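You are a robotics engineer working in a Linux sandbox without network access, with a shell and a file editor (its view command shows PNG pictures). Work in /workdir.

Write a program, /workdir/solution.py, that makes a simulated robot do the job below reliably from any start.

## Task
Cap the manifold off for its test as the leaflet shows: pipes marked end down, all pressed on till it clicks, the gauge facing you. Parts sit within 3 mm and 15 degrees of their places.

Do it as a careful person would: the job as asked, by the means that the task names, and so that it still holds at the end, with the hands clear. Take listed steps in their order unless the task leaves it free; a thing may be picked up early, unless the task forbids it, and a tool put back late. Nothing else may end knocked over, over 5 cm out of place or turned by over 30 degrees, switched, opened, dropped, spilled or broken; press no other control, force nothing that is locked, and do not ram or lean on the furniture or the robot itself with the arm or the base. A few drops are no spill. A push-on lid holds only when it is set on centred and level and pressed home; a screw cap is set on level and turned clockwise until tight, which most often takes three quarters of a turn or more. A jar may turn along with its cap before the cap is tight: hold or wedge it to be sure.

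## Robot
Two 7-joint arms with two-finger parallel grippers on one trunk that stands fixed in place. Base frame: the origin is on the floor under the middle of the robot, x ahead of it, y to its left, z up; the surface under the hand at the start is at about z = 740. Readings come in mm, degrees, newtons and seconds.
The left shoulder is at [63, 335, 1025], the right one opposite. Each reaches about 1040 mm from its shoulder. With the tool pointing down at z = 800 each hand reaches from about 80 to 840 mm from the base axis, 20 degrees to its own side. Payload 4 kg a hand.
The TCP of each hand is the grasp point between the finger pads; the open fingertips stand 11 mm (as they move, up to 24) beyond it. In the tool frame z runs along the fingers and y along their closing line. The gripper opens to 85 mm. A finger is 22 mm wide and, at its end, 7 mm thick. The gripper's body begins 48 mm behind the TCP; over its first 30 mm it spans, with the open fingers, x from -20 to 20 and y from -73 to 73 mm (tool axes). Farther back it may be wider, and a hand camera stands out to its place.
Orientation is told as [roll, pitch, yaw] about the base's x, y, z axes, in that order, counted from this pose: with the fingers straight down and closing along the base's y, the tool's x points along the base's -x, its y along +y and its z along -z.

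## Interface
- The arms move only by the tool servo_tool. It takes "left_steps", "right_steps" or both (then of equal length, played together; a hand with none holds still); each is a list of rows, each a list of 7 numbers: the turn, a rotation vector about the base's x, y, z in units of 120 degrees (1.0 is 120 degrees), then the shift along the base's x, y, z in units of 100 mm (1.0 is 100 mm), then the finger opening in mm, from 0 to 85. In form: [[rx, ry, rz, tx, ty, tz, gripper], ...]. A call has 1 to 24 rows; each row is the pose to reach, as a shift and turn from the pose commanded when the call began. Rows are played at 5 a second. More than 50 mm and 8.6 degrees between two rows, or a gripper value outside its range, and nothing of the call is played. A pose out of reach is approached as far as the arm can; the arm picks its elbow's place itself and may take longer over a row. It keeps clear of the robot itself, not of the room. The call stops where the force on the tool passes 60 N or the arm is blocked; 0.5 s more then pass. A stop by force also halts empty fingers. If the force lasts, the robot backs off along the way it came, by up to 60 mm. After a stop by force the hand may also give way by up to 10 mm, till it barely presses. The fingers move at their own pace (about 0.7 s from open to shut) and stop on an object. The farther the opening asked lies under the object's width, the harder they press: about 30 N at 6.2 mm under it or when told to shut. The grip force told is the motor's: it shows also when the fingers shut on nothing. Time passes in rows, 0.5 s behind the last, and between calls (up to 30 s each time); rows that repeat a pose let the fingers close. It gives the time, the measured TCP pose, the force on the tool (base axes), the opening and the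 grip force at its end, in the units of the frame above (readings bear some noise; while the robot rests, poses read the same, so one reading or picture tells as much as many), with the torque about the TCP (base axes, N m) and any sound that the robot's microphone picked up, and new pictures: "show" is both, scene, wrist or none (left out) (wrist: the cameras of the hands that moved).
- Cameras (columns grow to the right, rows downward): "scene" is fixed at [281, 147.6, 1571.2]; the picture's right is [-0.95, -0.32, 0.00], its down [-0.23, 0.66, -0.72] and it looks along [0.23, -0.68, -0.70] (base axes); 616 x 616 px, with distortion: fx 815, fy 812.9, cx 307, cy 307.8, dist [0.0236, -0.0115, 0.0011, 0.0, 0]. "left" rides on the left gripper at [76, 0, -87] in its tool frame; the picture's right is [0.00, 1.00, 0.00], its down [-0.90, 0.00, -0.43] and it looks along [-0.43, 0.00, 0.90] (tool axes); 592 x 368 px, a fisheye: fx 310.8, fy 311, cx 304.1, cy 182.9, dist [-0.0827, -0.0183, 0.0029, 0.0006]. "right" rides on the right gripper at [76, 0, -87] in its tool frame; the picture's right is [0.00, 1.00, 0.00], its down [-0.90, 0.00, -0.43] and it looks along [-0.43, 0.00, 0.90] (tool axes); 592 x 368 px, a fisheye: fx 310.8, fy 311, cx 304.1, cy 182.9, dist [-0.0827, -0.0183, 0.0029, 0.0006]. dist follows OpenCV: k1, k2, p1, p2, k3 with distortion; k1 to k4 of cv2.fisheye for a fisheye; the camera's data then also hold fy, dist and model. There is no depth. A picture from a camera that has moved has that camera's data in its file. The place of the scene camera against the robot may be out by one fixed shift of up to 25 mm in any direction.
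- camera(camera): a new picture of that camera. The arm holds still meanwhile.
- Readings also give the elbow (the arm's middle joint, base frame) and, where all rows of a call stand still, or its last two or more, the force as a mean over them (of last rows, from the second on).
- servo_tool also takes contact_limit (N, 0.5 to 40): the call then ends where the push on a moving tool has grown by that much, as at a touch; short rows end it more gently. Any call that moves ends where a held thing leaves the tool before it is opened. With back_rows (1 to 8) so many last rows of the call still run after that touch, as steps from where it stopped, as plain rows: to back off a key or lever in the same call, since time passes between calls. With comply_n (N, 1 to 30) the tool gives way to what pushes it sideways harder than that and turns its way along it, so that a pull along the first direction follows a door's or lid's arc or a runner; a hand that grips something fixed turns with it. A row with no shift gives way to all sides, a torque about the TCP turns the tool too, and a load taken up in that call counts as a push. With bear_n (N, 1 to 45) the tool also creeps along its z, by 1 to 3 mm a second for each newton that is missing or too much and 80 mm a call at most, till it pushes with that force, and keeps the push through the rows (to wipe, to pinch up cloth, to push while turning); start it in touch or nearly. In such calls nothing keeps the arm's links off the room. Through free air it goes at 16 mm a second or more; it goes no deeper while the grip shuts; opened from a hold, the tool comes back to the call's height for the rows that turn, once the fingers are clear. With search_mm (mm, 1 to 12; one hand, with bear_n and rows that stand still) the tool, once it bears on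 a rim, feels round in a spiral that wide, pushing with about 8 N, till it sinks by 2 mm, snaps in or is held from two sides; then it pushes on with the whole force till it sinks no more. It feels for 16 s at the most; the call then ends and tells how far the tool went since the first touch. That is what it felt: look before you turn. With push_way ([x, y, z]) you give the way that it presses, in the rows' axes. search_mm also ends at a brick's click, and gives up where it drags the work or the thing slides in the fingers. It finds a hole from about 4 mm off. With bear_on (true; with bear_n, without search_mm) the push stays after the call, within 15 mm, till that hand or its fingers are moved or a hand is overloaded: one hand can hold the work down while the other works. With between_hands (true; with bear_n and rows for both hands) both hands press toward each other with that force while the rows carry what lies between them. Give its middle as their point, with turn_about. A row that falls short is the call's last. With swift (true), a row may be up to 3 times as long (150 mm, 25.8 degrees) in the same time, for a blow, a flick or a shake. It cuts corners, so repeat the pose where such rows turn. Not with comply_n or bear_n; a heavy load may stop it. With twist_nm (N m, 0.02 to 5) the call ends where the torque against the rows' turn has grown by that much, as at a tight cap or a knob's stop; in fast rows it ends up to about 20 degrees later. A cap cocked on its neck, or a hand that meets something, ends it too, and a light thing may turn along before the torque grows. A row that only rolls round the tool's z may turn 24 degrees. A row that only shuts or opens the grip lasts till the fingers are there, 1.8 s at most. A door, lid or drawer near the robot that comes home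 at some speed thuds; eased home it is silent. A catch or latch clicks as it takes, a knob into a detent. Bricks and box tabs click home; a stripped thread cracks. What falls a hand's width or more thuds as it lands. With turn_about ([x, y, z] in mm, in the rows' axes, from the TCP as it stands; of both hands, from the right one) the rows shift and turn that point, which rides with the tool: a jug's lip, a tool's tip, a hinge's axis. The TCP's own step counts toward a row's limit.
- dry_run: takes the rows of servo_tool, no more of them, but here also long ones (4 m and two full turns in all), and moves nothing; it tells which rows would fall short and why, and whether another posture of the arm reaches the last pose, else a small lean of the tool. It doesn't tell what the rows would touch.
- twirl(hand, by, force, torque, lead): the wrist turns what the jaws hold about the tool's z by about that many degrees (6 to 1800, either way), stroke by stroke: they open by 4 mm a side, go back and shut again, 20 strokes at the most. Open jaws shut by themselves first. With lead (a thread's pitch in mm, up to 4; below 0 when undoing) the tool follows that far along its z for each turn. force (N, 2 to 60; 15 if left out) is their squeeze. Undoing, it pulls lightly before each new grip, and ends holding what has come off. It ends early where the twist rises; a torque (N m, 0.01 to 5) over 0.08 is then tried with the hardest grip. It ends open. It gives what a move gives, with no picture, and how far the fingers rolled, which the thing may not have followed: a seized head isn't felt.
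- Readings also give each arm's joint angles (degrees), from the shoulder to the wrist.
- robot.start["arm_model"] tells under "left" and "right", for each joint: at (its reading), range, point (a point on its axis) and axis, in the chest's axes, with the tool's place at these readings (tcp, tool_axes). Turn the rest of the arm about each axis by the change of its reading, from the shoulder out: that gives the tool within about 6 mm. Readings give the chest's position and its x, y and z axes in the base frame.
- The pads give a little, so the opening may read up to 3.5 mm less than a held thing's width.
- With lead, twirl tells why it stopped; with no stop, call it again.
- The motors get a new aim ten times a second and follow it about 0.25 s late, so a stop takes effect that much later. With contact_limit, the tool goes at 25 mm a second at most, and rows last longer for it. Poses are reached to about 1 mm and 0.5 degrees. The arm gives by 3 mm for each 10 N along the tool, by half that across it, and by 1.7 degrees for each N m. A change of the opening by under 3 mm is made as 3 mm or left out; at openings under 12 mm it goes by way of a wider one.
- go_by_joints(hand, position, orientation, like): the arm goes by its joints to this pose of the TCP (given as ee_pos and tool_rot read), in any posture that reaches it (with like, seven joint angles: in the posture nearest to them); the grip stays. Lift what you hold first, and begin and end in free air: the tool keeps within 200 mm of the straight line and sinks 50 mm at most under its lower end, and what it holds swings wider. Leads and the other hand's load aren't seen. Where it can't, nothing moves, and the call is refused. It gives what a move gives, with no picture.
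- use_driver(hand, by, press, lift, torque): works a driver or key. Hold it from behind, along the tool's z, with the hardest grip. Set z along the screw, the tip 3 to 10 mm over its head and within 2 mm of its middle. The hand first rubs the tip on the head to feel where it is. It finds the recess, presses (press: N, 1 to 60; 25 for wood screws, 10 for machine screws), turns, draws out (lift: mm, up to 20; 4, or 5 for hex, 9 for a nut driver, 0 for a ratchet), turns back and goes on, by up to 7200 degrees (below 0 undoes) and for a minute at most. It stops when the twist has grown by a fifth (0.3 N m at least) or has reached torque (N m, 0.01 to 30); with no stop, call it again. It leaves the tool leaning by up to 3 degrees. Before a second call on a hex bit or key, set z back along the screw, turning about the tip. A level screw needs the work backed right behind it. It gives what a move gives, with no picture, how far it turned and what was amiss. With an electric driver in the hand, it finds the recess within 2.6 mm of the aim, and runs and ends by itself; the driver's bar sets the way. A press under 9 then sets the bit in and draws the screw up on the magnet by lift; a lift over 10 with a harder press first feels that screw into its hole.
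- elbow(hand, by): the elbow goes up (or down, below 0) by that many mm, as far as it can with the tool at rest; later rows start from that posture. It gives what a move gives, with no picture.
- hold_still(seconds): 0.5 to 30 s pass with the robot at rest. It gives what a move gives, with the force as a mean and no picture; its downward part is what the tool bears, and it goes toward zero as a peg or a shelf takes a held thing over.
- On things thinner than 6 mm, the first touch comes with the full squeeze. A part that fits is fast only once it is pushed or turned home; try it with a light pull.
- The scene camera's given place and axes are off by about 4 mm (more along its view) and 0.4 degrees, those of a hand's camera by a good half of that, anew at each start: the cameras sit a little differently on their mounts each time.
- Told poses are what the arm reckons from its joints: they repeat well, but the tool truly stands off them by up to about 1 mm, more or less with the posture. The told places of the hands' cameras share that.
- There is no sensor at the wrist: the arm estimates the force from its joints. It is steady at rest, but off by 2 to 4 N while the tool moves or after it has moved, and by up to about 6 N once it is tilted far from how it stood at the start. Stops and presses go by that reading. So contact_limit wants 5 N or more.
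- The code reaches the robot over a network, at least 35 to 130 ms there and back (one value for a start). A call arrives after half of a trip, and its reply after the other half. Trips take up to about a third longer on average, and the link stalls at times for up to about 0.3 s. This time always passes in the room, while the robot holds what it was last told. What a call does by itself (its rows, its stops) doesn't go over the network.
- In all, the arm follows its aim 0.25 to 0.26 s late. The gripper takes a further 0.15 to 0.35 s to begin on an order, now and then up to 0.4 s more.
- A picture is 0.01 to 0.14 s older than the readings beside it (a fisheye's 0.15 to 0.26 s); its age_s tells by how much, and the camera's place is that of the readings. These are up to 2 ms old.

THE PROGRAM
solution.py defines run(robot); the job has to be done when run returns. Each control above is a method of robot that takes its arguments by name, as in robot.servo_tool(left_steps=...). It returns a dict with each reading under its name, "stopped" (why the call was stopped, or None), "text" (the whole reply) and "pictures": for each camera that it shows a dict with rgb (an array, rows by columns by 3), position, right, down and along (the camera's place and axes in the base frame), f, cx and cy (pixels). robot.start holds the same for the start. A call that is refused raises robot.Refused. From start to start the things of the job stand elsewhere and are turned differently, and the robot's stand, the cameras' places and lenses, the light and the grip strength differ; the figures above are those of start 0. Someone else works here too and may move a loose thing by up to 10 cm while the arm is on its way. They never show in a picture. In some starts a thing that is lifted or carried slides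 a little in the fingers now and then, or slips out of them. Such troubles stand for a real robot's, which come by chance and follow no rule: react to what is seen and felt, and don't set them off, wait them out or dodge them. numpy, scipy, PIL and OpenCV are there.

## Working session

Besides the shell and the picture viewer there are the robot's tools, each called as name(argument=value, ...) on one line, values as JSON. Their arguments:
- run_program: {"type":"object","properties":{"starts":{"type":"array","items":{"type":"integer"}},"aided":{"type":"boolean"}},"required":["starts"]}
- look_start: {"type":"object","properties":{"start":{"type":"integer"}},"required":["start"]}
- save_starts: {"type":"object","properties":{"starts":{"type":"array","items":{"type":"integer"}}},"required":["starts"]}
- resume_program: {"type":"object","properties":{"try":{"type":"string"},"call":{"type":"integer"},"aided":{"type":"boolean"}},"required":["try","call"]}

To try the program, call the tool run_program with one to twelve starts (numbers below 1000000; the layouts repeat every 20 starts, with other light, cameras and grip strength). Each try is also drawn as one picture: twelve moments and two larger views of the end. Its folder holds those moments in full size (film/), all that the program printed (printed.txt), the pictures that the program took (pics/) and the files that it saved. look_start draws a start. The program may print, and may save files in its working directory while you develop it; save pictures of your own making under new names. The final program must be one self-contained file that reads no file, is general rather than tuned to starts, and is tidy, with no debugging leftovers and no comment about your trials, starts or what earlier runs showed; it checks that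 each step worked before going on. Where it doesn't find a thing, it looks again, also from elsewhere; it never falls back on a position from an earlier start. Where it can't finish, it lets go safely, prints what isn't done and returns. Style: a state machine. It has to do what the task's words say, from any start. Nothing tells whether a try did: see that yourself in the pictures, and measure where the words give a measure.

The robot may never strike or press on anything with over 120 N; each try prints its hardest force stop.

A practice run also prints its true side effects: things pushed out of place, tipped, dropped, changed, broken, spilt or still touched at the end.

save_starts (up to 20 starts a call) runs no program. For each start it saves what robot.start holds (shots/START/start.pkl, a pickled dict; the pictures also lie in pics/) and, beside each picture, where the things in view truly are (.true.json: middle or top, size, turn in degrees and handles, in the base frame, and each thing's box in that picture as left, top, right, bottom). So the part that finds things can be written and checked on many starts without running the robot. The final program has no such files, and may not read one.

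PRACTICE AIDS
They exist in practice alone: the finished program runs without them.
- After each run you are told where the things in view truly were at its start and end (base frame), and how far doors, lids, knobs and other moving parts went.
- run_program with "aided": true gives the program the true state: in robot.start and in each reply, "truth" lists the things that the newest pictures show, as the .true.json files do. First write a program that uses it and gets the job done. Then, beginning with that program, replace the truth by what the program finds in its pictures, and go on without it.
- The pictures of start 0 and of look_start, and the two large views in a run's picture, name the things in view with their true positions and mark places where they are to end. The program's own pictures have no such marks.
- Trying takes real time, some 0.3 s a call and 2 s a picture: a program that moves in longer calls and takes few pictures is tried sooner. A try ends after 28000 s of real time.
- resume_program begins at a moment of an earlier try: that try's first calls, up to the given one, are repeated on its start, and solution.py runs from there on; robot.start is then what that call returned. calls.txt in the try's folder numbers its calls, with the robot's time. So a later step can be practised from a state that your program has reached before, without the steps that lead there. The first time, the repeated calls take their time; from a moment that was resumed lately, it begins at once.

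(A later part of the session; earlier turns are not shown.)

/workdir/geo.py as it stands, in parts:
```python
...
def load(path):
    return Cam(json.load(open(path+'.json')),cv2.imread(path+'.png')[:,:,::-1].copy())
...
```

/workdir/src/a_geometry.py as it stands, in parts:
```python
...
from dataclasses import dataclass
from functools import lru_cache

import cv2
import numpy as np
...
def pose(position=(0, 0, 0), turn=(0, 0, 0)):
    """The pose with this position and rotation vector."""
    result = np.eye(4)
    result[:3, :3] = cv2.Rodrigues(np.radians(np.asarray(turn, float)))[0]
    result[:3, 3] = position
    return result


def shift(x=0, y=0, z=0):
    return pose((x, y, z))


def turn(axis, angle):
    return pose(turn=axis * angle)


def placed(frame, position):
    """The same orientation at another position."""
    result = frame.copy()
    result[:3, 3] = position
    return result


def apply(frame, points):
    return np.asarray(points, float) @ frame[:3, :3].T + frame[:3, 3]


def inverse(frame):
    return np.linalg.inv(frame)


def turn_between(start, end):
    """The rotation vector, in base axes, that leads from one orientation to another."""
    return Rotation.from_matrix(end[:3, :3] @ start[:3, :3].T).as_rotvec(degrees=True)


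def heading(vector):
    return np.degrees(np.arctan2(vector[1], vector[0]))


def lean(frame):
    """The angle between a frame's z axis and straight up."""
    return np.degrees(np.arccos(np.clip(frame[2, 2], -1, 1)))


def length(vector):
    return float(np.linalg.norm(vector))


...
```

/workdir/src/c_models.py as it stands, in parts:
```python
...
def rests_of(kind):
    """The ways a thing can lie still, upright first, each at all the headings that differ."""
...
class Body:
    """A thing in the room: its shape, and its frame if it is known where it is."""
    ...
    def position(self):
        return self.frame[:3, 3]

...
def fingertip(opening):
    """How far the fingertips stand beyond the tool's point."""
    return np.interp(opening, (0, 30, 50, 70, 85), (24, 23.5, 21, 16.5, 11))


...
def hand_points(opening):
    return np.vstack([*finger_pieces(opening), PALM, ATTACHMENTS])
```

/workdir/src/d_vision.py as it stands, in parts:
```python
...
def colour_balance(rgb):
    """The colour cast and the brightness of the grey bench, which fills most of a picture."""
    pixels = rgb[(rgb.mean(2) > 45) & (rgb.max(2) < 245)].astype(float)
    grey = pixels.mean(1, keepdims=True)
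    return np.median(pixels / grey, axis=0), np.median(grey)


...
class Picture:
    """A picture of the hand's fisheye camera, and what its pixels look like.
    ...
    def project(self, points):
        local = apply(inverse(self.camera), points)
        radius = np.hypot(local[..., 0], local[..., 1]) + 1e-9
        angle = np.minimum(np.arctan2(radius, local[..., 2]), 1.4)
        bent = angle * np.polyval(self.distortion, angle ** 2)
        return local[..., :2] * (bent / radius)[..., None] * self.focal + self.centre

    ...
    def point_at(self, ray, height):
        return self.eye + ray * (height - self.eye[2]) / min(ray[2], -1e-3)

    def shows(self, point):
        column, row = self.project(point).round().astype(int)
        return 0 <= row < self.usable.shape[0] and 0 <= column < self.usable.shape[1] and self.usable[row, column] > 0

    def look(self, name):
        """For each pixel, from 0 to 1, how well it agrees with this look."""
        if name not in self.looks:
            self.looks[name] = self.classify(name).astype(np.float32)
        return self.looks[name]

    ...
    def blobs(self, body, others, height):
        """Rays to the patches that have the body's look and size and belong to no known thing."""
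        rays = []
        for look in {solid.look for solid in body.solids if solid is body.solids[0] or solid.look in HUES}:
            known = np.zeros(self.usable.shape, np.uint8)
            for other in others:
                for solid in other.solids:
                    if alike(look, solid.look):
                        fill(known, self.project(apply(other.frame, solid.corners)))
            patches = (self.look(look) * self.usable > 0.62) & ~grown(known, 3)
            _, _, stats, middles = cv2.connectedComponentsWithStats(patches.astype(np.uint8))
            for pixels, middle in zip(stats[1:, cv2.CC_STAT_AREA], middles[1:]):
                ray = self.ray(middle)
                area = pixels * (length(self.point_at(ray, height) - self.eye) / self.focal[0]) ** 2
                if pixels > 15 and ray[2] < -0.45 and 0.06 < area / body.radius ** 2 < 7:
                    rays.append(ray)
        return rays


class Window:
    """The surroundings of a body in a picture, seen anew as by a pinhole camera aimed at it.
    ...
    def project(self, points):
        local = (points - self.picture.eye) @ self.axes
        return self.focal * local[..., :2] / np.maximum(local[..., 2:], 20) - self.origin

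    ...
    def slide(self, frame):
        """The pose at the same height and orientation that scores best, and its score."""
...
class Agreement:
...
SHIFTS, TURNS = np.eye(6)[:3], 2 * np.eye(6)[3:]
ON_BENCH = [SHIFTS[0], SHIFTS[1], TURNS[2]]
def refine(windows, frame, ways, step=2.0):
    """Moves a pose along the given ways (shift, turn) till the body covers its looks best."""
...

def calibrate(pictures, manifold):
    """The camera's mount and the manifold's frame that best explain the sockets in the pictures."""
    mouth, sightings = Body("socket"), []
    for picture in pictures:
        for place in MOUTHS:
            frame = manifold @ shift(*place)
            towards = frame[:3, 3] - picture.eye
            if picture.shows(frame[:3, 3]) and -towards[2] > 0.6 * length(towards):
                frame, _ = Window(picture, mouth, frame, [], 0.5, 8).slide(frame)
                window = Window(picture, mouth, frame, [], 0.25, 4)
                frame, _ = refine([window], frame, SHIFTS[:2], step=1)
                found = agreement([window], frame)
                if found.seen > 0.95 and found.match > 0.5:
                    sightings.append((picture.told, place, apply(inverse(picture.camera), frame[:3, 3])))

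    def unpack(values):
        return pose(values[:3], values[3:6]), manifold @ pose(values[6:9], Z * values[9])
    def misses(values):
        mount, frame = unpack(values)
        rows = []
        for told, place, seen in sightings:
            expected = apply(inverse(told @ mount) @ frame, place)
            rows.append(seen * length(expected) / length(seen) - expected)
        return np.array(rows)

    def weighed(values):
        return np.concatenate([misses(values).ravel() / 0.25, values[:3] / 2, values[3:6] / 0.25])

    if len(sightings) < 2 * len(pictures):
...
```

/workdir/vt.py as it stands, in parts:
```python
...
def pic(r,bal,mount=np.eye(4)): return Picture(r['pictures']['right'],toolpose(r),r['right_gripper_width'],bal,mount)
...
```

View /workdir/start0/pics/000_scene.png

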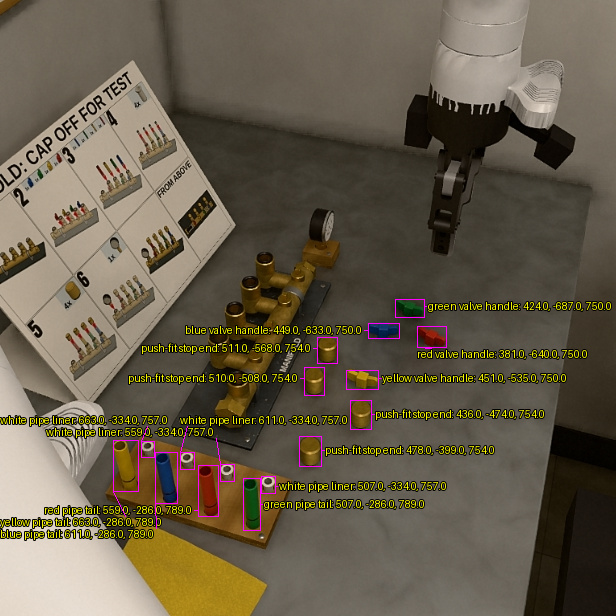

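View /workdir/start0/pics/000_right.png

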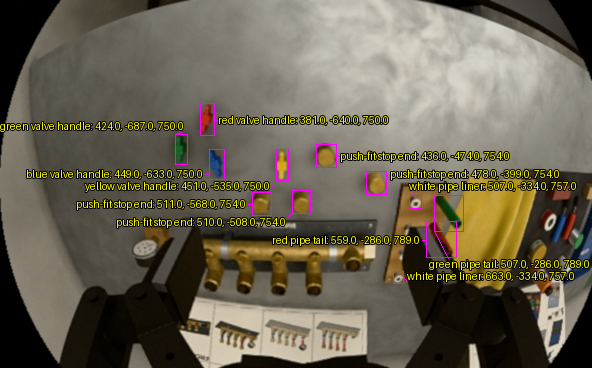

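```bash
cd /workdir; cat harness.py mont.py; ls runs/003_start0 runs/003_start0/pics | head -80; cat runs/006_start0/log.txt | head -60 | cut -c1-260
```

```text
import numpy as np, json, pickle, re
from scipy.spatial.transform import Rotation as Rot
R0=np.diag([-1.,1,-1])
def ori(rpy): return Rot.from_euler('xyz',rpy,degrees=True).as_matrix()@R0
KNOWN=('time_s','left_','right_ee','right_tool','right_ft','right_mean','right_wrist','right_grip','right_joint','right_elbow','right joints','chest','left joints')
class Arm:
    def __init__(s,robot):
        s.r=robot; s.last=robot.start; s.sync(); s.g=85 if robot.start['right_gripper_force']<5 else 0; s.n=0
    def sync(s):
        s.p=np.array(s.last['right_ee_pos']); s.R=ori(s.last['right_tool_rot'])
    def log(s,tag,r):
        s.last=r; s.n+=1
        extra=[l for l in r['text'].split('\n') if not l.startswith(KNOWN)]
        plog(s.n,tag,'->',r['right_ee_pos'],r['right_tool_rot'],'F',r.get('right_mean force',r['right_ft_force']),'w',r['right_gripper_width'],r['right_gripper_force'],'t',r['time_s'],r['stopped'] or '',' | '.join(extra))
    def go(s,p,rpy=(0,0,0),g=None,show=None,step=40,hold=1,**kw):
        p=np.array(p,float); R=ori(rpy); g=s.g if g is None else g
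        rv=Rot.from_matrix(R@s.R.T).as_rotvec(degrees=True); d=p-s.p
        n=int(max(np.ceil(np.linalg.norm(d)/step),np.ceil(np.linalg.norm(rv)/8),1))
        rows=[[*(rv*k/n/120),*(d*k/n/100),g] for k in list(range(1,n+1))+[n]*(hold+(1 if show else 0))]
        if show: kw['show']=show
        r=s.r.servo_tool(right_steps=rows,**kw)
        s.p=p;s.R=R;s.g=g
        s.log('go %s'%p.round(1),r)
        if r['stopped']: s.sync()
        return r
    def grip(s,g,show=None):
        kw={'show':show} if show else {}
        r=s.r.servo_tool(right_steps=[[0,0,0,0,0,0,g]]*2,**kw); s.g=g; s.log('grip %s'%g,r); return r
    def bear(s,n,rows=5,**kw):
        r=s.r.servo_tool(right_steps=[[0,0,0,0,0,0,s.g]]*rows,bear_n=n,**kw); s.log('bear %s %s'%(n,kw),r); s.sync(); return r
def truth(r,name): return [t for t in r['truth'] if name in t['name']]
def plog(*a):
    with open('log.txt','a') as f: print(*a,file=f)
import sys,cv2,numpy as np
def mont(files,out,cols=2,sc=1.0,rot=False,crop=None,label=True):
    ims=[]
    for f in files:
        a=cv2.imread(f) if isinstance(f,str) else f
        if crop: a=a[crop[1]:crop[3],crop[0]:crop[2]]
        if rot: a=a[::-1,::-1]
        a=cv2.resize(a,None,fx=sc,fy=sc,interpolation=cv2.INTER_CUBIC if sc>1 else cv2.INTER_AREA)
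        if label and isinstance(f,str): cv2.putText(a,f.split('/')[-1][:-4],(3,14),0,0.45,(0,255,255),1)
        ims.append(a)
    h=max(i.shape[0] for i in ims); w=max(i.shape[1] for i in ims)
    ims=[cv2.copyMakeBorder(i,0,h-i.shape[0],0,w-i.shape[1],0) for i in ims]
    while len(ims)%cols: ims.append(np.zeros_like(ims[0]))
    cv2.imwrite(out,np.vstack([np.hstack(ims[i:i+cols]) for i in range(0,len(ims),cols)]))
runs/003_start0:
calls.txt
film
film.png
pics
printed.txt
solution.py

runs/003_start0/pics:
000_left.json
000_left.png
000_right.json
000_right.png
000_scene.json
000_scene.png
001_right.json
001_right.png
002_right.json
002_right.png
005_right.json
005_right.png
006_right.json
006_right.png
007_right.json
007_right.png
009_right.json
009_right.png
010_right.json
010_right.png
014_right.json
014_right.png
017_right.json
017_right.png
019_right.json
019_right.png
021_right.json
021_right.png
022_right.json
022_right.png
023_right.json
023_right.png
025_right.json
025_right.png
029_right.json
029_right.png
032_right.json
032_right.png
034_right.json
034_right.png
035_right.json
035_right.png
037_right.json
037_right.png
038_right.json
038_right.png
041_right.json
041_right.png
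042_right.json
042_right.png
042_scene.json
042_scene.png
1 go [ 480. -600. 1000.] -> [480.0, -600.4, 1000.1] [0.1, 0.0, 0.0] F [-0.25, -0.83, -0.65] w 85.2 0.0 t 2.0  
2 go [ 449. -633. 1000.] -> [448.9, -633.4, 1000.6] [0.2, -0.1, 13.3] F [-2.2, -0.4, 0.0] w 30.0 0.1 t 3.1  
3 go [ 449. -633.  807.] -> [449.1, -633.1, 806.8] [0.2, 0.0, 13.2] F [0.3, -0.9, -0.2] w 30.0 0.1 t 4.9  
4 go [ 449. -633.  767.] -> [449.1, -633.2, 767.4] [0.2, 0.0, 13.2] F [-1.1, 0.3, 0.0] w 30.0 0.2 t 6.3  
5 grip 0 -> [449.1, -633.2, 767.3] [0.1, 0.0, 13.2] F [-1.15, 0.32, -0.01] w 14.0 30.3 t 7.7  
     grip blue valve handle [ -0.1  -0.8 -17.3] -77.0 0 [449.0, -634.0, 750.0] 
6 go [ 449. -633.  870.] -> [449.5, -633.1, 870.9] [0.1, 0.0, 13.2] F [-0.3, -0.1, -1.7] w 14.0 29.2 t 9.4  
     lift blue valve handle [ -0.5  -0.9 -17.9] -77.0 0 [449.0, -634.0, 853.0] 
7 go [ 583. -653.  870.] -> [583.2, -652.7, 870.0] [0.1, 0.0, 0.0] F [-0.6, 1.1, -2.5] w 14.0 30.1 t 11.2  
     carry blue valve handle [ -0.2  -0.3 -17. ] -90.0 0 [583.0, -653.0, 853.0] 
8 go [ 583. -653.  843.] -> [582.6, -653.2, 842.6] [0.1, -0.1, 0.0] F [-0.1, 1.1, 1.2] w 14.0 29.6 t 12.2  
     hover blue valve handle [  0.4  -0.8 -17.6] -90.0 0 [583.0, -654.0, 825.0] 
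9 go [ 583. -653.  833.] -> [583.0, -652.6, 833.2] [0.2, 0.0, 0.0] F [-2.3, 1.3, -0.5] w 14.0 29.6 t 13.6  
     in blue valve handle [  0.   -0.4 -17.2] -90.0 0 [583.0, -653.0, 816.0] 
10 go [ 583. -653.  809.] -> [583.2, -652.7, 830.3] [0.2, 0.0, 0.0] F [-1.7, 4.5, 2.1] w 14.0 30.2 t 16.3 stopped in row 11 (right hand): the force on the tool changed by as much as was asked; the commanded pose now lies on the row's line, as far along as the 
     push blue valve handle [ -0.2  -0.3 -17.3] -90.0 0 [583.0, -653.0, 813.0] 
11 grip 30 -> [583.2, -652.7, 830.4] [0.1, -0.1, 0.0] F [0.23, 1.69, -0.85] w 30.4 0.1 t 18.1  
     open blue valve handle [ -0.2  -0.3 -17.4] -90.0 0 [583.0, -653.0, 813.0] 
12 go [ 583. -653.  870.] -> [583.5, -653.9, 869.6] [-0.3, -0.1, 0.0] F [-1.4, 0.7, -0.3] w 30.4 0.0 t 19.0  
13 go [ 424. -687.  870.] -> [423.7, -687.2, 869.1] [-0.3, -0.1, -8.1] F [0.6, 1.0, -0.8] w 30.4 0.1 t 20.8  
14 go [ 424. -687.  807.] -> [423.9, -687.2, 806.4] [-0.3, 0.0, -8.0] F [-1.9, -0.2, 0.4] w 30.4 0.1 t 22.0  
15 go [ 424. -687.  767.] -> [423.9, -687.8, 766.0] [-0.3, 0.0, -8.1] F [-0.4, 0.0, 0.1] w 30.4 0.0 t 23.4  
16 grip 0 -> [424.0, -687.8, 766.0] [-0.3, 0.0, -8.0] F [-0.46, 0.04, 0.02] w 14.0 29.8 t 24.9  
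     grip green valve handle [  1.   -1.2 -16. ] -97.0 0 [425.0, -689.0, 750.0] 
17 go [ 424. -687.  870.] -> [423.6, -687.4, 869.0] [-0.3, 0.0, -8.0] F [0.2, 0.1, -0.8] w 14.0 29.4 t 26.7  
     lift green valve handle [  0.4  -0.6 -16. ] -97.0 0 [424.0, -688.0, 853.0] 
18 go [ 583. -598.  870.] -> [582.9, -598.7, 868.9] [-0.4, 0.1, 0.1] F [-2.7, -0.6, 0.0] w 14.0 29.7 t 28.9  
     carry green valve handle [  1.1  -1.3 -15.9] -89.0 0 [584.0, -600.0, 853.0] 
19 go [ 583. -598.  843.] -> [582.3, -598.6, 841.7] [-0.4, 0.1, 0.1] F [-0.5, -1.0, 0.9] w 14.0 29.6 t 29.9  
     hover green valve handle [  0.7  -1.4 -15.7] -89.0 0 [583.0, -600.0, 826.0] 
20 go [ 583. -598.  833.] -> [583.7, -598.5, 836.9] [-0.4, -0.1, 0.1] F [-1.6, 1.0, 8.5] w 14.0 29.9 t 31.2  
     in green valve handle [  0.3  -0.5 -15.9] -89.0 0 [584.0, -599.0, 821.0] 
21 go [ 583. -598.  809.] -> [584.0, -597.1, 826.0] [-0.1, -0.3, 0.2] F [-0.7, 0.9, 2.1] w 14.0 29.7 t 34.4 stopped in row 13 (right hand): the force on the tool changed by as much as was asked; the commanded pose now lies on the row's line, as far along as th
     push green valve handle [  0.   -0.9 -11. ] -90.0 6 [584.0, -598.0, 815.0] 
22 grip 30 -> [584.5, -597.2, 825.3] [-0.1, -0.2, 0.2] F [-0.01, -0.58, 0.77] w 30.4 0.0 t 36.0  
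     open green valve handle [ -1.5  -0.8 -12.3] -89.0 0 [583.0, -598.0, 813.0] 
23 go [ 583. -598.  870.] -> [583.2, -598.1, 869.8] [-0.1, -0.3, 0.2] F [-0.8, -0.8, -1.7] w 30.4 0.1 t 37.2  
24 go [ 451. -535.  870.] -> [450.7, -534.7, 869.6] [-0.3, 0.0, -3.0] F [-0.1, -0.6, 0.6] w 30.4 0.1 t 38.8  
25 go [ 451. -535.  807.] -> [451.3, -535.2, 806.4] [-0.3, 0.1, -3.0] F [-0.6, -1.6, -0.7] w 30.4 0.0 t 39.9  
26 go [ 451. -535.  767.] -> [451.4, -535.1, 765.9] [-0.2, 0.1, -3.0] F [0.2, -1.7, -1.8] w 30.4 0.1 t 41.3  
27 grip 0 -> [451.4, -535.0, 765.9] [-0.2, 0.1, -3.0] F [0.18, -1.7, -1.74] w 14.0 29.6 t 42.9  
     grip yellow valve handle [ -0.4  -1.  -15.9] -93.0 0 [451.0, -536.0, 750.0] 
28 go [ 451. -535.  870.] -> [451.2, -534.7, 869.7] [-0.2, 0.1, -3.0] F [0.5, -0.6, -1.9] w 14.0 29.1 t 44.6  
     lift yellow valve handle [ -0.2  -0.3 -15.7] -93.0 0 [451.0, -535.0, 854.0] 
29 go [ 583. -543.  870.] -> [583.5, -543.2, 869.2] [-0.2, 0.1, 0.0] F [-1.2, -0.4, -1.8] w 14.0 29.5 t 46.4  
     carry yellow valve handle [ -0.5  -0.8 -16.2] -90.0 0 [583.0, -544.0, 853.0] 
30 go [ 583. -543.  843.] -> [583.7, -543.5, 842.4] [-0.2, 0.1, 0.0] F [-0.2, -0.9, -0.6] w 14.0 29.9 t 47.4  
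     hover yellow valve handle [  0.3  -0.5 -15.4] -90.0 0 [584.0, -544.0, 827.0] 
31 go [ 583. -543.  833.] -> [583.6, -542.8, 835.8] [-0.2, 0.1, 0.0] F [-1.5, 1.2, 6.0] w 14.0 30.3 t 48.8  
     in yellow valve handle [  0.4  -1.2 -15.8] -90.0 0 [584.0, -544.0, 820.0] 
32 go [ 583. -543.  809.] -> [583.4, -542.5, 826.4] [0.0, 0.1, 0.0] F [0.6, -1.4, -2.1] w 14.0 29.9 t 51.1 stopped in row 9 (right hand): the force on the tool changed by as much as was asked; the commanded pose now lies on the row's line, as far along as the 
     push yellow valve handle [ -0.4  -0.5 -14.4] -90.0 0 [583.0, -543.0, 812.0] 
33 grip 30 -> [583.8, -543.1, 826.4] [-0.1, 0.1, 0.0] F [0.46, -0.75, -0.69] w 30.4 0.1 t 52.4  
     open yellow valve handle [ -0.8   0.1 -14.4] -90.0 0 [583.0, -543.0, 812.0] 
34 go [ 583. -543.  870.] -> [582.6, -543.8, 870.9] [-0.1, 0.1, 0.0] F [-0.5, 1.1, -2.3] w 30.4 0.0 t 53.6  
35 go [ 381.  -640.   870.9] -> [381.2, -639.7, 870.2] [0.2, -0.3, -17.2] F [0.8, -0.3, -0.6] w 30.4 0.0 t 55.6  
36 go [ 381. -640.  807.] -> [381.3, -639.7, 805.7] [0.1, -0.2, -17.2] F [-0.7, -0.1, -3.4] w 30.4 0.0 t 56.8  
37 go [ 381. -640.  767.] -> [381.0, -639.7, 766.4] [0.1, -0.3, -17.2] F [-2.0, 0.1, 0.8] w 30.4 0.0 t 58.1  
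38 grip 0 -> [380.9, -639.7, 766.3] [0.1, -0.3, -17.2] F [-1.92, 0.19, 0.81] w 14.0 29.8 t 59.7  
     grip red valve handle [  0.1  -1.3 -16.3] -107.0 0 [381.0, -641.0, 750.0] 
```

```bash
cd /workdir; sed -n '/^def plog/,$p' runs/009_start9/solution.py | head -70; grep -n "bear\|heard" runs/007_start11/log.txt | cut -c1-330 | sed -n '1,14p'; python3 - <<'E'
import pickle
for s in range(20):
    d=pickle.load(open(f'shots/{s}/start.pkl','rb')); print(s,d['left_ee_pos'],d['right_ee_pos'],d['right_tool_rot'],d['right_joint angles'])
E
```

```text
def plog(*a):
    with open('log.txt','a') as f: print(*a,file=f)
def run(robot):
    a=Arm(robot)
    for y in (-653,-598,-543,-488):
        a.go([a.p[0],a.p[1],950]); a.sync(); a.go([633,y,945],g=0); a.go([633,y,917])
        if y>-600:
            for n in (30,40):
                a.go([633,y,917]); 
                r=a.bear(n,rows=8); plog([t['centre'] for t in truth(r,'stop end') if abs(t['centre'][1]-y)<5])
                a.go(a.p+[0,0,30]); a.sync()
        a.go([633,y,925],g=42); a.go([633,y,892]); a.grip(0)
        for dz in (2,4,6):
            r=a.go([633,y,892+dz],hold=3); plog([t['centre'] for t in truth(r,'stop end') if abs(t['centre'][1]-y)<5])
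        a.go([633,y,892]); a.grip(42)
16:10 bear 9 {'search_mm': 4} -> [582.2, -652.1, 830.4] [0.6, -0.4, -0.1] F [-0.78, 0.26, 7.22] w 14.0 33.0 t 17.5 stopped in row 5 (right hand): it sank and bears again, or is held from two sides; the commanded pose is now the measured one the right tool went since the first touch: [-1.2, 0.6, -7.4] | stopped in row 5 (right ha
23:15 bear 8 {} -> [583.5, -653.5, 845.9] [0.0, 0.0, -0.1] F [0.26, -1.76, 5.13] w 0.0 23.6 t 24.1  
27:18 bear 14 {} -> [583.1, -652.6, 845.7] [-0.1, -0.3, 0.4] F [-2.05, 1.79, 11.14] w 0.0 22.7 t 27.8  
31:21 bear 20 {} -> [583.1, -653.1, 845.6] [0.2, -0.2, -0.2] F [-3.39, 1.21, 14.86] w 0.0 22.9 t 31.5  
35:24 bear 26 {} -> [583.5, -654.2, 845.9] [0.0, -0.4, -0.2] F [-4.24, 0.4, 17.66] w 0.0 23.4 t 35.1  
39:27 bear 32 {} -> [583.6, -653.5, 844.6] [-0.1, -0.2, 0.3] F [-4.57, 1.52, 19.92] w 0.0 22.7 t 38.9  heard: snap
57:38 bear 9 {'search_mm': 4} -> [582.4, -596.9, 830.7] [0.5, -0.2, 0.2] F [-0.08, 0.55, 6.32] w 14.0 32.3 t 56.1 stopped in row 5 (right hand): it sank and bears again, or is held from two sides; the commanded pose is now the measured one the right tool went since the first touch: [-0.6, 1.0, -7.8] | stopped in row 5 (right han
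64:43 bear 8 {} -> [583.3, -598.9, 845.9] [0.0, -0.3, 0.2] F [-0.46, -1.38, 5.14] w 0.0 22.3 t 62.5  
68:46 bear 14 {} -> [583.4, -599.2, 845.7] [-0.1, 0.0, 0.1] F [-2.68, 0.1, 11.19] w 0.0 23.1 t 66.2  
72:49 bear 20 {} -> [583.3, -598.8, 845.8] [-0.1, -0.5, -0.3] F [-4.42, 0.63, 14.33] w 0.0 22.8 t 69.9  
76:52 bear 26 {} -> [584.0, -598.0, 844.8] [-0.3, -0.4, -0.3] F [-3.5, 0.72, 17.74] w 0.0 23.5 t 73.6  heard: snap
98:67 bear 8 {} -> [583.7, -543.4, 845.9] [0.0, -0.2, 0.1] F [0.46, -1.8, 4.85] w 0.0 23.2 t 92.7  
102:70 bear 14 {} -> [583.2, -543.8, 845.8] [-0.2, -0.1, 0.0] F [-2.66, 0.1, 11.62] w 0.0 22.5 t 96.4  
106:73 bear 20 {} -> [583.0, -544.0, 845.7] [-0.1, -0.3, 0.0] F [-3.96, 0.79, 14.77] w 0.0 23.1 t 100.1  
0 [543.4, -12.9, 1084.4] [361.3, -503.0, 1067.1] [0.1, 0.0, 0.0] [0.6, 5.5, 34.4, 97.6, -3.3, 77.9, -145.7]
1 [375.7, -17.2, 1011.6] [388.9, -580.5, 1033.7] [-0.1, 0.0, 0.0] [-23.5, 15.4, 18.5, 91.4, -5.0, 74.0, -137.3]
2 [377.1, -0.5, 1048.0] [463.7, -592.3, 1041.5] [0.1, -0.2, -0.1] [-11.3, 26.1, 35.5, 77.5, -15.1, 81.1, -133.9]
3 [543.2, -0.5, 1079.5] [458.9, -575.8, 1049.0] [0.0, 0.0, 0.0] [-10.2, 23.8, 33.5, 79.0, -13.0, 81.0, -136.5]
4 [451.2, -88.1, 1109.3] [334.5, -469.2, 1035.3] [0.0, -0.3, 0.0] [-14.3, 0.8, 13.3, 107.9, -0.3, 71.1, -152.4]
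5 [375.6, -8.1, 1088.1] [432.5, -454.7, 1116.0] [-0.1, -0.1, 0.1] [22.0, 13.5, 53.4, 82.9, -10.7, 88.8, -149.0]
6 [376.9, -14.0, 1022.1] [491.0, -525.2, 1069.8] [0.0, 0.0, 0.0] [3.9, 26.2, 46.7, 75.0, -18.8, 86.5, -139.0]
7 [374.4, -36.0, 1084.6] [258.3, -380.4, 1094.3] [0.0, 0.0, 0.1] [-82.6, -23.2, -40.2, 109.0, -14.7, 89.2, -134.9]
8 [542.4, -27.2, 1080.8] [466.2, -590.3, 1025.2] [0.0, 0.0, 0.0] [-13.3, 26.2, 31.1, 79.3, -13.5, 78.2, -135.4]
9 [455.5, -61.8, 1120.2] [468.4, -588.4, 1032.4] [0.0, 0.0, 0.0] [-13.0, 26.2, 31.2, 78.1, -13.4, 79.5, -135.9]
10 [535.4, -93.5, 1014.7] [481.8, -577.8, 1018.1] [0.0, 0.0, 0.1] [-9.0, 28.0, 35.1, 78.9, -16.0, 78.0, -135.6]
11 [374.3, -34.7, 1084.6] [353.7, -477.0, 1074.9] [0.1, 0.0, 0.0] [-6.7, 2.3, 21.4, 99.0, -1.0, 78.9, -151.8]
12 [374.8, -27.2, 1100.3] [441.0, -585.1, 1052.4] [0.0, 0.0, 0.1] [-16.1, 21.6, 26.8, 80.3, -9.6, 80.5, -137.1]
13 [373.3, -40.7, 990.5] [389.1, -536.4, 1101.6] [0.0, 0.0, 0.0] [-4.3, 10.9, 35.1, 85.7, -6.3, 85.3, -140.6]
14 [373.5, -46.9, 1050.3] [422.2, -462.8, 1110.9] [0.1, 0.0, 0.0] [17.1, 11.6, 47.6, 84.9, -8.6, 87.3, -149.8]
15 [375.5, -5.9, 1094.1] [415.2, -552.2, 1082.9] [0.0, 0.0, 0.0] [-9.4, 15.5, 31.0, 83.3, -8.0, 83.4, -139.6]
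16 [374.0, -42.2, 1051.3] [396.0, -485.9, 1120.0] [0.0, 0.0, 0.0] [16.5, 9.2, 50.4, 85.8, -7.1, 88.4, -146.2]
17 [454.5, -70.4, 1061.5] [403.9, -479.7, 1087.9] [0.0, 0.0, -0.1] [9.7, 9.5, 40.4, 90.3, -6.2, 82.5, -149.0]
18 [373.9, -40.8, 1103.2] [391.7, -591.7, 1029.3] [0.0, 0.0, 0.1] [-26.2, 16.7, 16.5, 90.2, -4.9, 73.7, -136.6]
19 [374.0, -39.5, 990.0] [465.7, -493.3, 1053.8] [0.0, 0.0, 0.0] [7.6, 20.4, 42.9, 84.7, -13.9, 80.3, -144.1]
```

```bash
cd /workdir; grep -n -i "dry\|reach" runs/010_start11/log.txt | cut -c1-420 | head -8; sed -n '/^def plog/,$p' runs/010_start11/solution.py | grep -n -i -A4 "dry" | head -20; cat runs/010_start11/calls.txt | head -5
```

```text
2:{'stopped': None, 'text': 'right hand would fall short: row 1 (row 1: joint 6, 7 at its end (1 is at the shoulder); short by 1.0 mm and 25.0 degrees; another posture of the arm reaches the last pose)', 'right hand would fall short': 'row 1 (row 1: joint 6, 7 at its end (1 is at the shoulder); short by 1.0 mm and 25.0 degrees; another posture of the arm reaches the last pose)'}
3:{'stopped': None, 'text': 'every row is in reach', 'every row is in reach': ''}
4:{'stopped': None, 'text': 'right hand would fall short: row 1 (row 1: joint 6 at its end (1 is at the shoulder); short by 270.0 mm and 0.0 degrees; no clear posture reaches the last pose from here)', 'right hand would fall short': 'row 1 (row 1: joint 6 at its end (1 is at the shoulder); short by 270.0 mm and 0.0 degrees; no clear posture reaches the last pose from here)'}
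5:{'stopped': None, 'text': 'every row is in reach', 'every row is in reach': ''}
44:38 go [ 330. -480.  900.] -> [384.2, -441.0, 899.8] [0.1, -31.0, 0.0] F [2.4, -2.2, 0.2] w 26.0 32.8 t 91.1  right hand out of reach, approached as far as the arm can: row 5 (row 5: joint 4 at its end (1 is at the shoulder); short by 15.0 mm and 7.0 degrees)
45:39 go [ 330. -480.  790.] -> [386.8, -441.7, 876.8] [0.2, -30.3, 0.0] F [1.0, -2.0, -0.4] w 26.0 33.0 t 95.1  right hand out of reach, approached as far as the arm can: row 1 (row 1: joint 4 at its end (1 is at the shoulder); short by 14.0 mm and 0.0 degrees)
9:            r=robot.dry_run(right_steps=rows); plog({k:v for k,v in r.items() if k not in('truth','pictures')})
10-        except robot.Refused as e: plog('refused',e)
11-    for g in (85,30):
12-        for yaw in (0,90):
13-            a.go([450,-450,900],[0,0,yaw],g=g,show='both',hold=4)
1 4.4 s servo_tool
2 4.5 s dry_run
3 4.5 s dry_run
4 4.6 s dry_run
5 4.7 s dry_run
```

```bash
cd /workdir; cp src/e_world.py /tmp/e_world_old.py
cat > src/e_world.py <<'E'
# ---------------------------------------------------------------------------------- world

BENCH = 740
HOLE_FLOOR = 6  # how far above the bench a part stands in the rack or the block
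GOOD, POOR = 0.55, 0.3  # agreement between a body and its pictures
ROUND = ("pipe", "liner", "stop end")


class World:
    """What is known of the bench and the things on it."""

    def __init__(self):
        self.bench = BENCH
        self.manifold, self.rack, self.block = Body("manifold"), Body("rack"), Body("block")
        self.parts = [Body(kind, colour) for kind in ("handle", "pipe") for colour in OUTLET_COLOURS]
        self.parts += [Body(kind) for kind in ("liner", "stop end") for _ in OUTLETS] + [Body("gauge")]
        self.seated = []
        self.decoys = []  # (name, position) where something merely looked like a part

    def others(self, body=None):
        bodies = [self.manifold, self.rack, self.block, *self.parts]
        return [other for other in bodies if other is not body and other.frame is not None]

    def loose(self):
        return [part for part in self.parts if part not in self.seated]

    def support(self, point, body=None):
        """The height of whatever is there to stand on at this point."""
        height = self.bench
        for other in self.others(body):
            local = apply(inverse(other.frame), point)
            for solid in other.solids:
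                if solid.flat and (np.abs(local - solid.centre) < solid.half)[:2].all():
                    height = max(height, other.position[2] + 2 * solid.half[2])
        return height

    def resting(self, body, frame):
        """The same pose, raised or lowered till the body rests there."""
        level = self.support(frame[:3, 3], body)
        if lean(frame) < 10 and body.kind in ("pipe", "liner", "gauge"):
            level = min(level, self.bench + HOLE_FLOOR)
        return shift(z=level - body.bottom(frame)) @ frame

    def window(self, picture, body, frame, pixel=0.3, margin=10):
        floor = self.support(frame[:3, 3], body) if lean(frame) < 10 else -np.inf
        return Window(picture, body, frame, self.others(body), pixel, margin, floor)

    def agreement(self, pictures, body, frame):
        return agreement([self.window(picture, body, frame, 0.5, 6) for picture in pictures], frame)

    def guesses(self, picture, body, ray, any_way):
        """For each way of resting, the pose near this ray that the picture favours; the best first."""
        def on_ray(frame):
            frame = self.resting(body, placed(frame, picture.point_at(ray, self.bench + 10)))
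            return self.resting(body, placed(frame, picture.point_at(ray, frame[2, 3])))

        pixel = np.clip(body.radius / 40, 0.7, 3)
        window = self.window(picture, body, on_ray(np.eye(4)), pixel, body.radius + 10)
        best = [max((window.slide(on_ray(frame)) for frame in headings), key=lambda found: found[1])
                for headings in rests_of(body.kind)[:None if any_way else 1]]
        return [self.resting(body, frame) for frame, _ in sorted(best, key=lambda found: -found[1])]

    def seek(self, picture, body, any_way=False, least=GOOD):
        """The pose where the picture shows this body best, or None."""
        best = None
        for ray in picture.blobs(body, self.others(body), self.bench + 10):
            frame = self.guesses(picture, body, ray, any_way)[0]
            if self.plausible(body, frame[:3, 3], any_way):
                window = self.window(picture, body, frame, np.clip(body.radius / 60, 0.5, 2), 8)
                frame, _ = refine([window], frame, ON_BENCH)
                quality = agreement([window], frame).quality
                if quality > least:
                    best, least = frame, quality
        return best

    def plausible(self, body, point, anywhere):
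        """Whether the body can be at this point; unless it has strayed, it is with the rest of the kit."""
        if any(name == str(body) and length((point - decoy)[:2]) < 20 for name, decoy in self.decoys):
            return False
        if anywhere or body is self.manifold:
            return True
        if body.kind in ("pipe", "liner"):
            return self.support(point) > self.bench + HOLE_FLOOR
        return length(point - self.manifold.position) < 330

    def update(self, picture):
        """Forgets the loose parts that have left their places, and seeks those that are missing."""
        for part in self.loose():
            if part.frame is not None and picture.overlooks(part.position):
                found = self.agreement([picture], part, part.frame)
                if found.seen > 0.7 and found.match < POOR:
                    part.frame = None
        absent = set()
        for body in [self.rack, *self.loose()]:
            if body.frame is None and str(body) not in absent:
                body.frame = self.seek(picture, body)
                if body.frame is None:
                    absent.add(str(body))
                elif body.kind == "gauge" and self.block.frame is None:
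                    self.block.frame = placed(self.manifold.frame, (*body.position[:2], self.bench))
                    body.frame = self.resting(body, body.frame)

    def fit(self, pictures, body, frame, ways):
        """The pose near this one that explains the pictures best, and its score."""
        return refine([self.window(picture, body, frame) for picture in pictures], frame, ways)

    def examine(self, pictures, body, any_way):
        """The body's pose from close pictures, the first from above; None if it is not there."""
        ray = body.position - pictures[0].eye
        fits = [self.fit(pictures, body, guess, ON_BENCH) for guess in self.guesses(pictures[0], body, ray, any_way)]
        frame, score = max(fits, key=lambda fit: fit[1])
        if any_way:
            propped = [self.fit(pictures, body, guess, [*SHIFTS, *TURNS]) for guess, _ in fits]
            free, free_score = max(propped, key=lambda fit: fit[1])
            if free_score > score + 0.12 * abs(score):
                frame = free
        if body.kind in ROUND and lean(frame) < 1:
            frame = shift(*frame[:3, 3])
        return frame if self.agreement(pictures, body, frame).quality > (POOR if any_way else GOOD) else None

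    def ground(self, points):
        """The height of the bench under each point, with the leaflet that leans behind the manifold."""
        x, y, _ = apply(inverse(self.manifold.frame), points).T
        return self.bench + np.where(y > -300, np.clip(1.7 * (x - 112), 0, 265), 0) + 500 * (y < -540)

    def clearance(self, points, without=None):
        """The least distance of the points from the things on the bench."""
        return min(body.distance(points) for body in self.others(without))

    def headroom(self, clouds):
        """For each cloud of points, how far it must rise to pass well over everything."""
        corners = [apply(body.frame, solid.corners) for body in self.others() for solid in body.solids]
        low, high = np.array([(each.min(0) - 12, each.max(0) + 12) for each in corners]).transpose(1, 0, 2)
        rises = []
        for points in clouds:
            over = ((points[:, None, :2] > low[:, :2]) & (points[:, None, :2] < high[:, :2])).all(2)
            unknown = np.linalg.norm((points - self.manifold.position)[:, :2], axis=1) > 380
            level = np.maximum(np.where(over, high[:, 2], 0).max(1), self.ground(points) + np.where(unknown, 110, 35))
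            rises.append((level + 6 - points[:, 2]).max())
        return np.array(rises)


E
cat > src/f_arm.py <<'E'
# ------------------------------------------------------------------------------------ arm

DOWN = turn(Y, 180)  # the tool with its fingers straight down
CAMERA = np.array([76, 0, -87])  # in the tool's frame
SHOULDER = np.array([63, -335, 1025])
BRISK, CAREFUL, CREEP = 40, 16, 4  # mm a row


class Slipped(Exception):
    """The part has left the fingers."""


class Blocked(Exception):
    """The arm has met something, or has not got where it was sent."""


def tool_pose(position, angles=(0, 0, 0)):
    return pose(position, Rotation.from_euler("xyz", angles, degrees=True).as_rotvec(degrees=True)) @ DOWN


def angles_of(tool):
    """Roll, pitch and yaw, the last within the span that the wrist can turn through."""
    roll, pitch, yaw = Rotation.from_matrix((tool @ DOWN)[:3, :3]).as_euler("xyz", degrees=True)
    return np.array([roll, pitch, (yaw + 70) % 360 - 70])


def along(waypoints, pace):
    """Evenly spaced poses through the waypoints, from the first to the last."""
    values = np.array([(*point[:3, 3], *angles_of(point)) for point in waypoints])
    changes = np.diff(values, axis=0)
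    effort = np.maximum(np.linalg.norm(changes[:, :3], axis=1) / pace, np.abs(changes[:, 3:]).sum(1) / 8)
    passed = np.cumsum([0, *effort + 1e-6])
    marks = np.linspace(0, passed[-1], 1 + int(np.ceil(passed[-1])))
    return [tool_pose(row[:3], row[3:]) for row in np.array([np.interp(marks, passed, each) for each in values.T]).T]


def viewpoint(point, height, slant=8, yaw=0):
    """The tool's pose from which the camera, so high above a point, sees it at this slant."""
    tool = tool_pose((0, 0, 0), (0, 0, yaw))
    eye = point + apply(turn(Z, yaw), (-height * np.tan(np.radians(slant)), 0, height))
    return placed(tool, eye - apply(tool, CAMERA))


def within_reach(tool):
    return 250 < length(apply(tool, (0, 0, -310)) - SHOULDER) < 725 and -60 <= angles_of(tool)[2] <= 280


class Arm:
    """The right arm. Every move is reckoned from the measured pose."""

    def __init__(self, robot):
        self.robot = robot
        self.grip = 85  # the opening asked for
        self.clicks = 0  # catches heard to take, less those heard to let go
        self.read(robot.start)

    def read(self, reply):
        self.reply = reply
        self.tool = tool_pose(reply["right_ee_pos"], reply["right_tool_rot"])
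        self.opening = reply["right_gripper_width"]

    def row(self, start, goal):
        return [*turn_between(start, goal) / 120, *(goal - start)[:3, 3] / 100, self.grip]

    def servo(self, rows, **options):
        """Plays rows, and tells whether a touch that was asked for ended them."""
        self.read(self.robot.servo_tool(right_steps=rows, **options))
        heard = " ".join(re.findall(r"heard: (.*)", self.reply["text"]))
        self.clicks += heard.count("snap") - heard.count("pop")
        stopped = self.reply["stopped"]
        if stopped and "left the tool" in stopped:
            raise Slipped()
        if stopped and not {"contact_limit", "bear_n"} & set(options):
            raise Blocked(stopped)
        return bool(stopped)

    def follow(self, legs, pace=BRISK, show=False, **options):
        """Goes along each leg, a list of waypoints, in turn; with show, it ends with a picture."""
        poses = [self.tool]
        for leg in legs:
            poses += along([poses[-1], *leg], pace)[1:]
        start = poses.pop(0)
        while len(poses) > 21:
            if self.servo([self.row(start, each) for each in poses[:20]], **options):
                return True
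            start, poses = self.tool if "out of reach" in self.reply["text"] else poses[19], poses[20:]
            poses = along([start, poses[0]], pace)[1:] + poses[1:]
        if show:
            poses, options = poses + poses[-1:] * 2, dict(options, show="wrist")
        return self.servo([self.row(start, each) for each in poses], **options)

    def move(self, goal, pace=BRISK, **options):
        return self.follow([[goal]], pace, **options)

    def touch(self, goal, force=8):
        """Creeps to the goal, and tells whether something was met on the way."""
        return self.move(goal, CREEP, contact_limit=force)

    def settle(self, goal, tip=0):
        """Corrects the pose till the point so far along the fingers is where the goal has it."""
        for _ in range(4):
            miss = length(apply(self.tool, Z * tip) - apply(goal, Z * tip))
            if miss < 0.35 and length(turn_between(self.tool, goal)) < 0.6:
                return
            self.move(goal, CAREFUL)
        if length((self.tool - goal)[:3, 3]) > 2.5 or length(turn_between(self.tool, goal)) > 3:
            raise Blocked("the pose was not reached")

    def stay(self, rows, **options):
        return self.servo([self.row(self.tool, self.tool)] * rows, **options)

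    def set_grip(self, opening):
        self.grip = min(opening, 85)
        self.stay(2)

    def can_reach(self, goal):
        row = np.array(self.row(self.tool, goal))
        if abs(angles_of(goal)[2] - angles_of(self.tool)[2]) > 180:
            row[:3] *= 1 - 3 / length(row[:3])  # the long way round
        return "fall short" not in self.robot.dry_run(right_steps=[list(row)])["text"]

    def make_room(self, goal):
        """Draws the left hand aside if the right one is to come near it."""
        lack = goal[1, 3] + 180 - self.reply["left_ee_pos"][1]
        if lack > 0:
            steps = np.linspace(0, min(lack + 150, 500), 14)[1:]
            self.read(self.robot.servo_tool(left_steps=[[0, 0, 0, 0, step / 100, 0, 85] for step in steps]))


E
cat > src/g_plan.py <<'E'
# ------------------------------------------------------------------------------- planning

@dataclass(frozen=True)
class Fitting:
    """How a kind of part is held and seated."""
    width: float  # between the fingers
    tips: float  # the height of the fingertips in the part's frame
    home: float  # the height of its middle in the manifold's frame, once it is on
    depth: float  # how far it goes in or on
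    short: float  # how far short of home the fingers let it go
    clicks: int  # as it goes home


FITTINGS = {"handle": Fitting(14, -7, 71.5, 9.5, 1, 1), "pipe": Fitting(15, 0, 98.7, 22, 3, 1),
            "liner": Fitting(15, 3, 131, 21.8, 10, 0), "stop end": Fitting(26, -11, 133.5, 23.5, 3, 1),
            "gauge": Fitting(49, -6, 98, 21.5, 3, 1)}

# Where else a part can be held: the closing line, the width along it and the point between the pads.
HOLDS = {"handle": [(Y, 14, (0, 0, 0)), (X, 41, (0, 0, 3)), (Z, 20, (0, 0, 0))],
         "pipe": [(X, 15, (0, 0, 0)), (X, 15, (0, 0, 20)), (X, 15, (0, 0, -20))],
         "liner": [(X, 15, (0, 0, 8)), (Z, 23, (0, 0, 0))],
         "stop end": [(X, 26, (0, 0, 0)), (Z, 29, (0, 0, 0))],
         "gauge": [(Y, 49, DIAL), (X, 24, DIAL)]}


@dataclass
class Grasp:
    tool: np.ndarray
    frame: np.ndarray  # the part's, turned as its symmetry allows
    width: float
    opening: int  # on the way to and from the part

    @property
    def in_hand(self):
        return inverse(self.tool) @ self.frame

    def backed(self, by):
        return self.tool @ shift(z=-by)


def twins(part):
    """The frames that leave a part looking the same."""
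    step = 15 if part.kind in ROUND else 180 if part.kind == "handle" else 360
    return [part.frame @ turn(Z, angle) for angle in range(0, 360, step)]


def above_ground(world, grasp):
    points = apply(grasp.tool, hand_points(round(grasp.width)))
    return (points[:, 2] - world.ground(points)).min() > 1


def is_clear(world, part, grasp, room):
    """Whether the open hand can get to the grasp from above, and close there."""
    if not (within_reach(grasp.tool) and above_ground(world, grasp)):
        return False
    way = [grasp.backed(by) for by in (0, 14, 28, 42)] + [shift(z=up) @ grasp.backed(42) for up in (25, 50, 80)]
    return all(world.clearance(apply(tool, hand_points(grasp.opening)), part) > room for tool in way)


def fitting_grasps(world, part):
    """The clear grasps from straight above with which an upright part can be fitted."""
    fitting = FITTINGS[part.kind]
    hold = shift(z=fitting.tips + fingertip(fitting.width)) @ DOWN
    frames = sorted(twins(part), key=lambda frame: abs(angles_of(frame @ hold)[2])) if lean(part.frame) < 8 else []
    for spare, room in ((16, 3), (8, 2)):
        for frame in frames:
            grasp = Grasp(frame @ hold, frame, fitting.width, fitting.width + spare)
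            if is_clear(world, part, grasp, room):
                yield grasp


def any_grasps(part):
    """Grasps of a part however it lies, the deep and the steep ones first."""
    rated = []
    for frame, (axis, width, point), side in product(twins(part), HOLDS[part.kind], (1, -1)):
        closing = side * frame[:3, :3] @ axis
        if abs(closing[2]) > 0.6:
            continue
        steep = tool_pose(apply(frame, point), (np.degrees(np.arcsin(closing[2])), 0, heading(closing) - 90))
        for tilt, depth, aside in product(range(-60, 61, 15), (12, 8, 5, 2), (0, 4, -4, 8, -8)):
            tool = steep @ turn(Y, tilt) @ shift(aside, 0, depth - fingertip(width))
            cost = abs(tilt) / 20 + 6 * abs(closing[2]) + 12 / depth + aside ** 2 / 16 + (axis is Z)
            rated.append((cost + abs(heading(closing) - 90) / 200, Grasp(tool, frame, width, width + 12)))
    return [grasp for _, grasp in sorted(rated, key=lambda pair: pair[0])]


def free_spots(world, part):
    """Places on the bench in front of the manifold, the roomiest first."""
    spots = apply(world.manifold.frame, list(product(range(-230, -90, 26), range(-240, 180, 30), [0])))
    middle = apply(world.manifold.frame, (-150, 0, 0))

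    def room(spot):
        free = min(body.distance(spot[None] + 15 * Z, 70) for body in world.others(part))
        return free - length(spot - middle) / 20

    return sorted(spots, key=room, reverse=True)[:12]


def placements(world, part, grasp, rest, spots):
    """The clear ways to set a held part down, resting like this, on one of the spots."""
    def set_down(frame, spot):
        frame = placed(frame, spot - Z * part.bottom(placed(frame, 0)))
        return Grasp(frame @ inverse(grasp.in_hand), frame, grasp.width, grasp.opening)

    first = set_down(rest, spots[0])
    if lean(first.tool @ DOWN) < 65 and above_ground(world, first):
        for spot, yaw in product(spots, (0, 45, -45, 90, 135, 180, 225, 270)):
            place = set_down(turn(Z, yaw - angles_of(first.tool)[2]) @ rest, spot)
            if is_clear(world, part, place, 8):
                yield place


def rests_by_merit(part):
    """Upright is best; a part that is upside down is laid on its side first."""
    return sorted((headings[0] for headings in rests_of(part.kind)), key=lambda rest: round(lean(rest) / 90))


def righting_grasps(world, part):
    """The clear grasps after which a part can be set down in the open, those that right it first."""
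    grasps, spots = any_grasps(part), free_spots(world, part)
    for rest, room in product(rests_by_merit(part), (4, 1.5)):
        for grasp in grasps:
            if (rest @ inverse(grasp.in_hand))[2, 2] < -0.42 and is_clear(world, part, grasp, room) \
                    and any(placements(world, part, grasp, rest, spots)):
                yield grasp


def route(world, start, goal, points):
    """Legs that take the points (in the tool's frame) up, across as low as is safe, and down."""
    poses = along([start, goal], 15)
    heights = np.array([each[2, 3] for each in poses])
    heights += np.maximum(world.headroom([apply(each, points) for each in poses]), 0)
    for _ in range(len(poses) ** 2):  # pulled taut
        heights[1:-1] = np.maximum(heights[1:-1], (heights[:-2] + heights[2:]) / 2)
    across = [placed(each, (*each[:2, 3], height)) for each, height in zip(poses, heights)]
    return [across[:1], across[1:], [goal]]


E
cat > src/h_job.py <<'E'
# ------------------------------------------------------------------------------------ job

@dataclass
class Step:
    """A part that is to go on, and where that is in the manifold's frame."""
    name: str
    place: tuple
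    tries: int = 0


def leaflet_steps():
    """The leaflet's order. Each row is filled from its far end, so that nothing is carried past a pipe."""
    far_first = list(zip(OUTLET_COLOURS, SPINDLES, OUTLETS))[::-1]
    steps = [Step(f"{colour} handle", spindle) for colour, spindle, _ in far_first]
    steps += [Step(f"{colour} pipe", outlet) for colour, _, outlet in far_first]
    steps += [Step(name, outlet) for name in ("liner", "stop end") for _, _, outlet in far_first]
    return steps + [Step("gauge", PORT)]


# In the manifold's frame: the tool's poses for calibrating, and the points for surveying and searching.
CALIBRATION_VIEWS = [((60, 0, 150), (0, -22, 0)), ((82, -66, 150), (0, 0, 0)), ((82, 64, 150), (0, 0, 0)),
                     ((37, 0, 160), (0, 0, 0)), ((37, 0, 160), (0, 0, 90)), ((37, 0, 160), (0, 0, 180)),
                     ((-3, 0, 150), (0, -22, 180)), ((37, 0, 130), (0, 20, 180))]
SURVEY_POINTS = [(0, -200, 0), (-140, 0, 0), (20, 260, 0), (-140, 180, 0), (-140, -180, 0)]
SEARCH_POINTS = list(product((-300, -150, 0, 130), range(-420, 561, 140), [0]))
MOST_TRIES, MOST_MISHAPS = 8, 12


class Job:
    """The state machine. Each state is a method that returns the next one; None ends the job."""

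    def __init__(self, robot):
        self.robot, self.arm, self.world = robot, Arm(robot), World()
        self.balance = colour_balance(robot.start["pictures"]["right"]["rgb"])
        self.mount = np.eye(4)
        self.steps = leaflet_steps()
        self.part = None  # the one being fitted
        self.last_known = None  # its position
        self.strayed = set()  # the parts that may lie any way up
        self.views = []  # the close pictures of the part
        self.held = None  # the grasp, while the part is in the fingers
        self.clicks_due = 0
        self.surveyed = False
        self.mishaps = 0

    def run(self):
        state = self.find_manifold
        while state:
            try:
                state = state()
            except (Slipped, Blocked, self.robot.Refused) as trouble:
                self.mishaps += 1
                print(f"{state.__name__}: {trouble.__doc__ or 'Refused.'} {trouble}")
                if state == self.give_up:
                    return
                state = self.give_up if self.mishaps > MOST_MISHAPS else self.back_off

    # Helpers

    @property
    def fitting(self):
        return FITTINGS[self.part.kind]

    @property
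    def home(self):
        """The frame of the part once it is on."""
        return self.world.manifold.frame @ shift(*self.steps[0].place[:2], self.fitting.home)

    def picture(self):
        arm = self.arm
        return Picture(arm.reply["pictures"]["right"], arm.tool, arm.opening, self.balance, self.mount)

    def outline(self):
        """Points on the hand and on what it holds, in the tool's frame."""
        if self.held:
            load = apply(self.held.in_hand, self.part.corners)
            return np.vstack([hand_points(round(self.held.width))[::3], load, load + 8 * Z])
        return np.vstack([hand_points(round(opening))[::3] for opening in (self.arm.opening, self.arm.grip)])

    def travel(self, goal, show=False):
        self.arm.make_room(goal)
        self.arm.follow(route(self.world, self.arm.tool, goal, self.outline()), CAREFUL if self.held else BRISK, show)

    def look_from(self, tool):
        """A picture from this pose, or from as far above it as is safe."""
        rise, = self.world.headroom([apply(tool, self.outline())])
        self.travel(shift(z=max(rise, 0)) @ tool, show=True)
        return self.picture()

    def first_reachable(self, grasps):
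        return next((grasp for grasp in islice(grasps, 40) if self.arm.can_reach(grasp.tool)), None)

    def close_on(self, grasp):
        """Takes the part from just before this grasp, and tells whether it is in the fingers."""
        arm = self.arm
        arm.settle(grasp.backed(self.standoff(grasp)))
        if not arm.touch(grasp.tool):
            arm.settle(grasp.tool)
            arm.set_grip(0)
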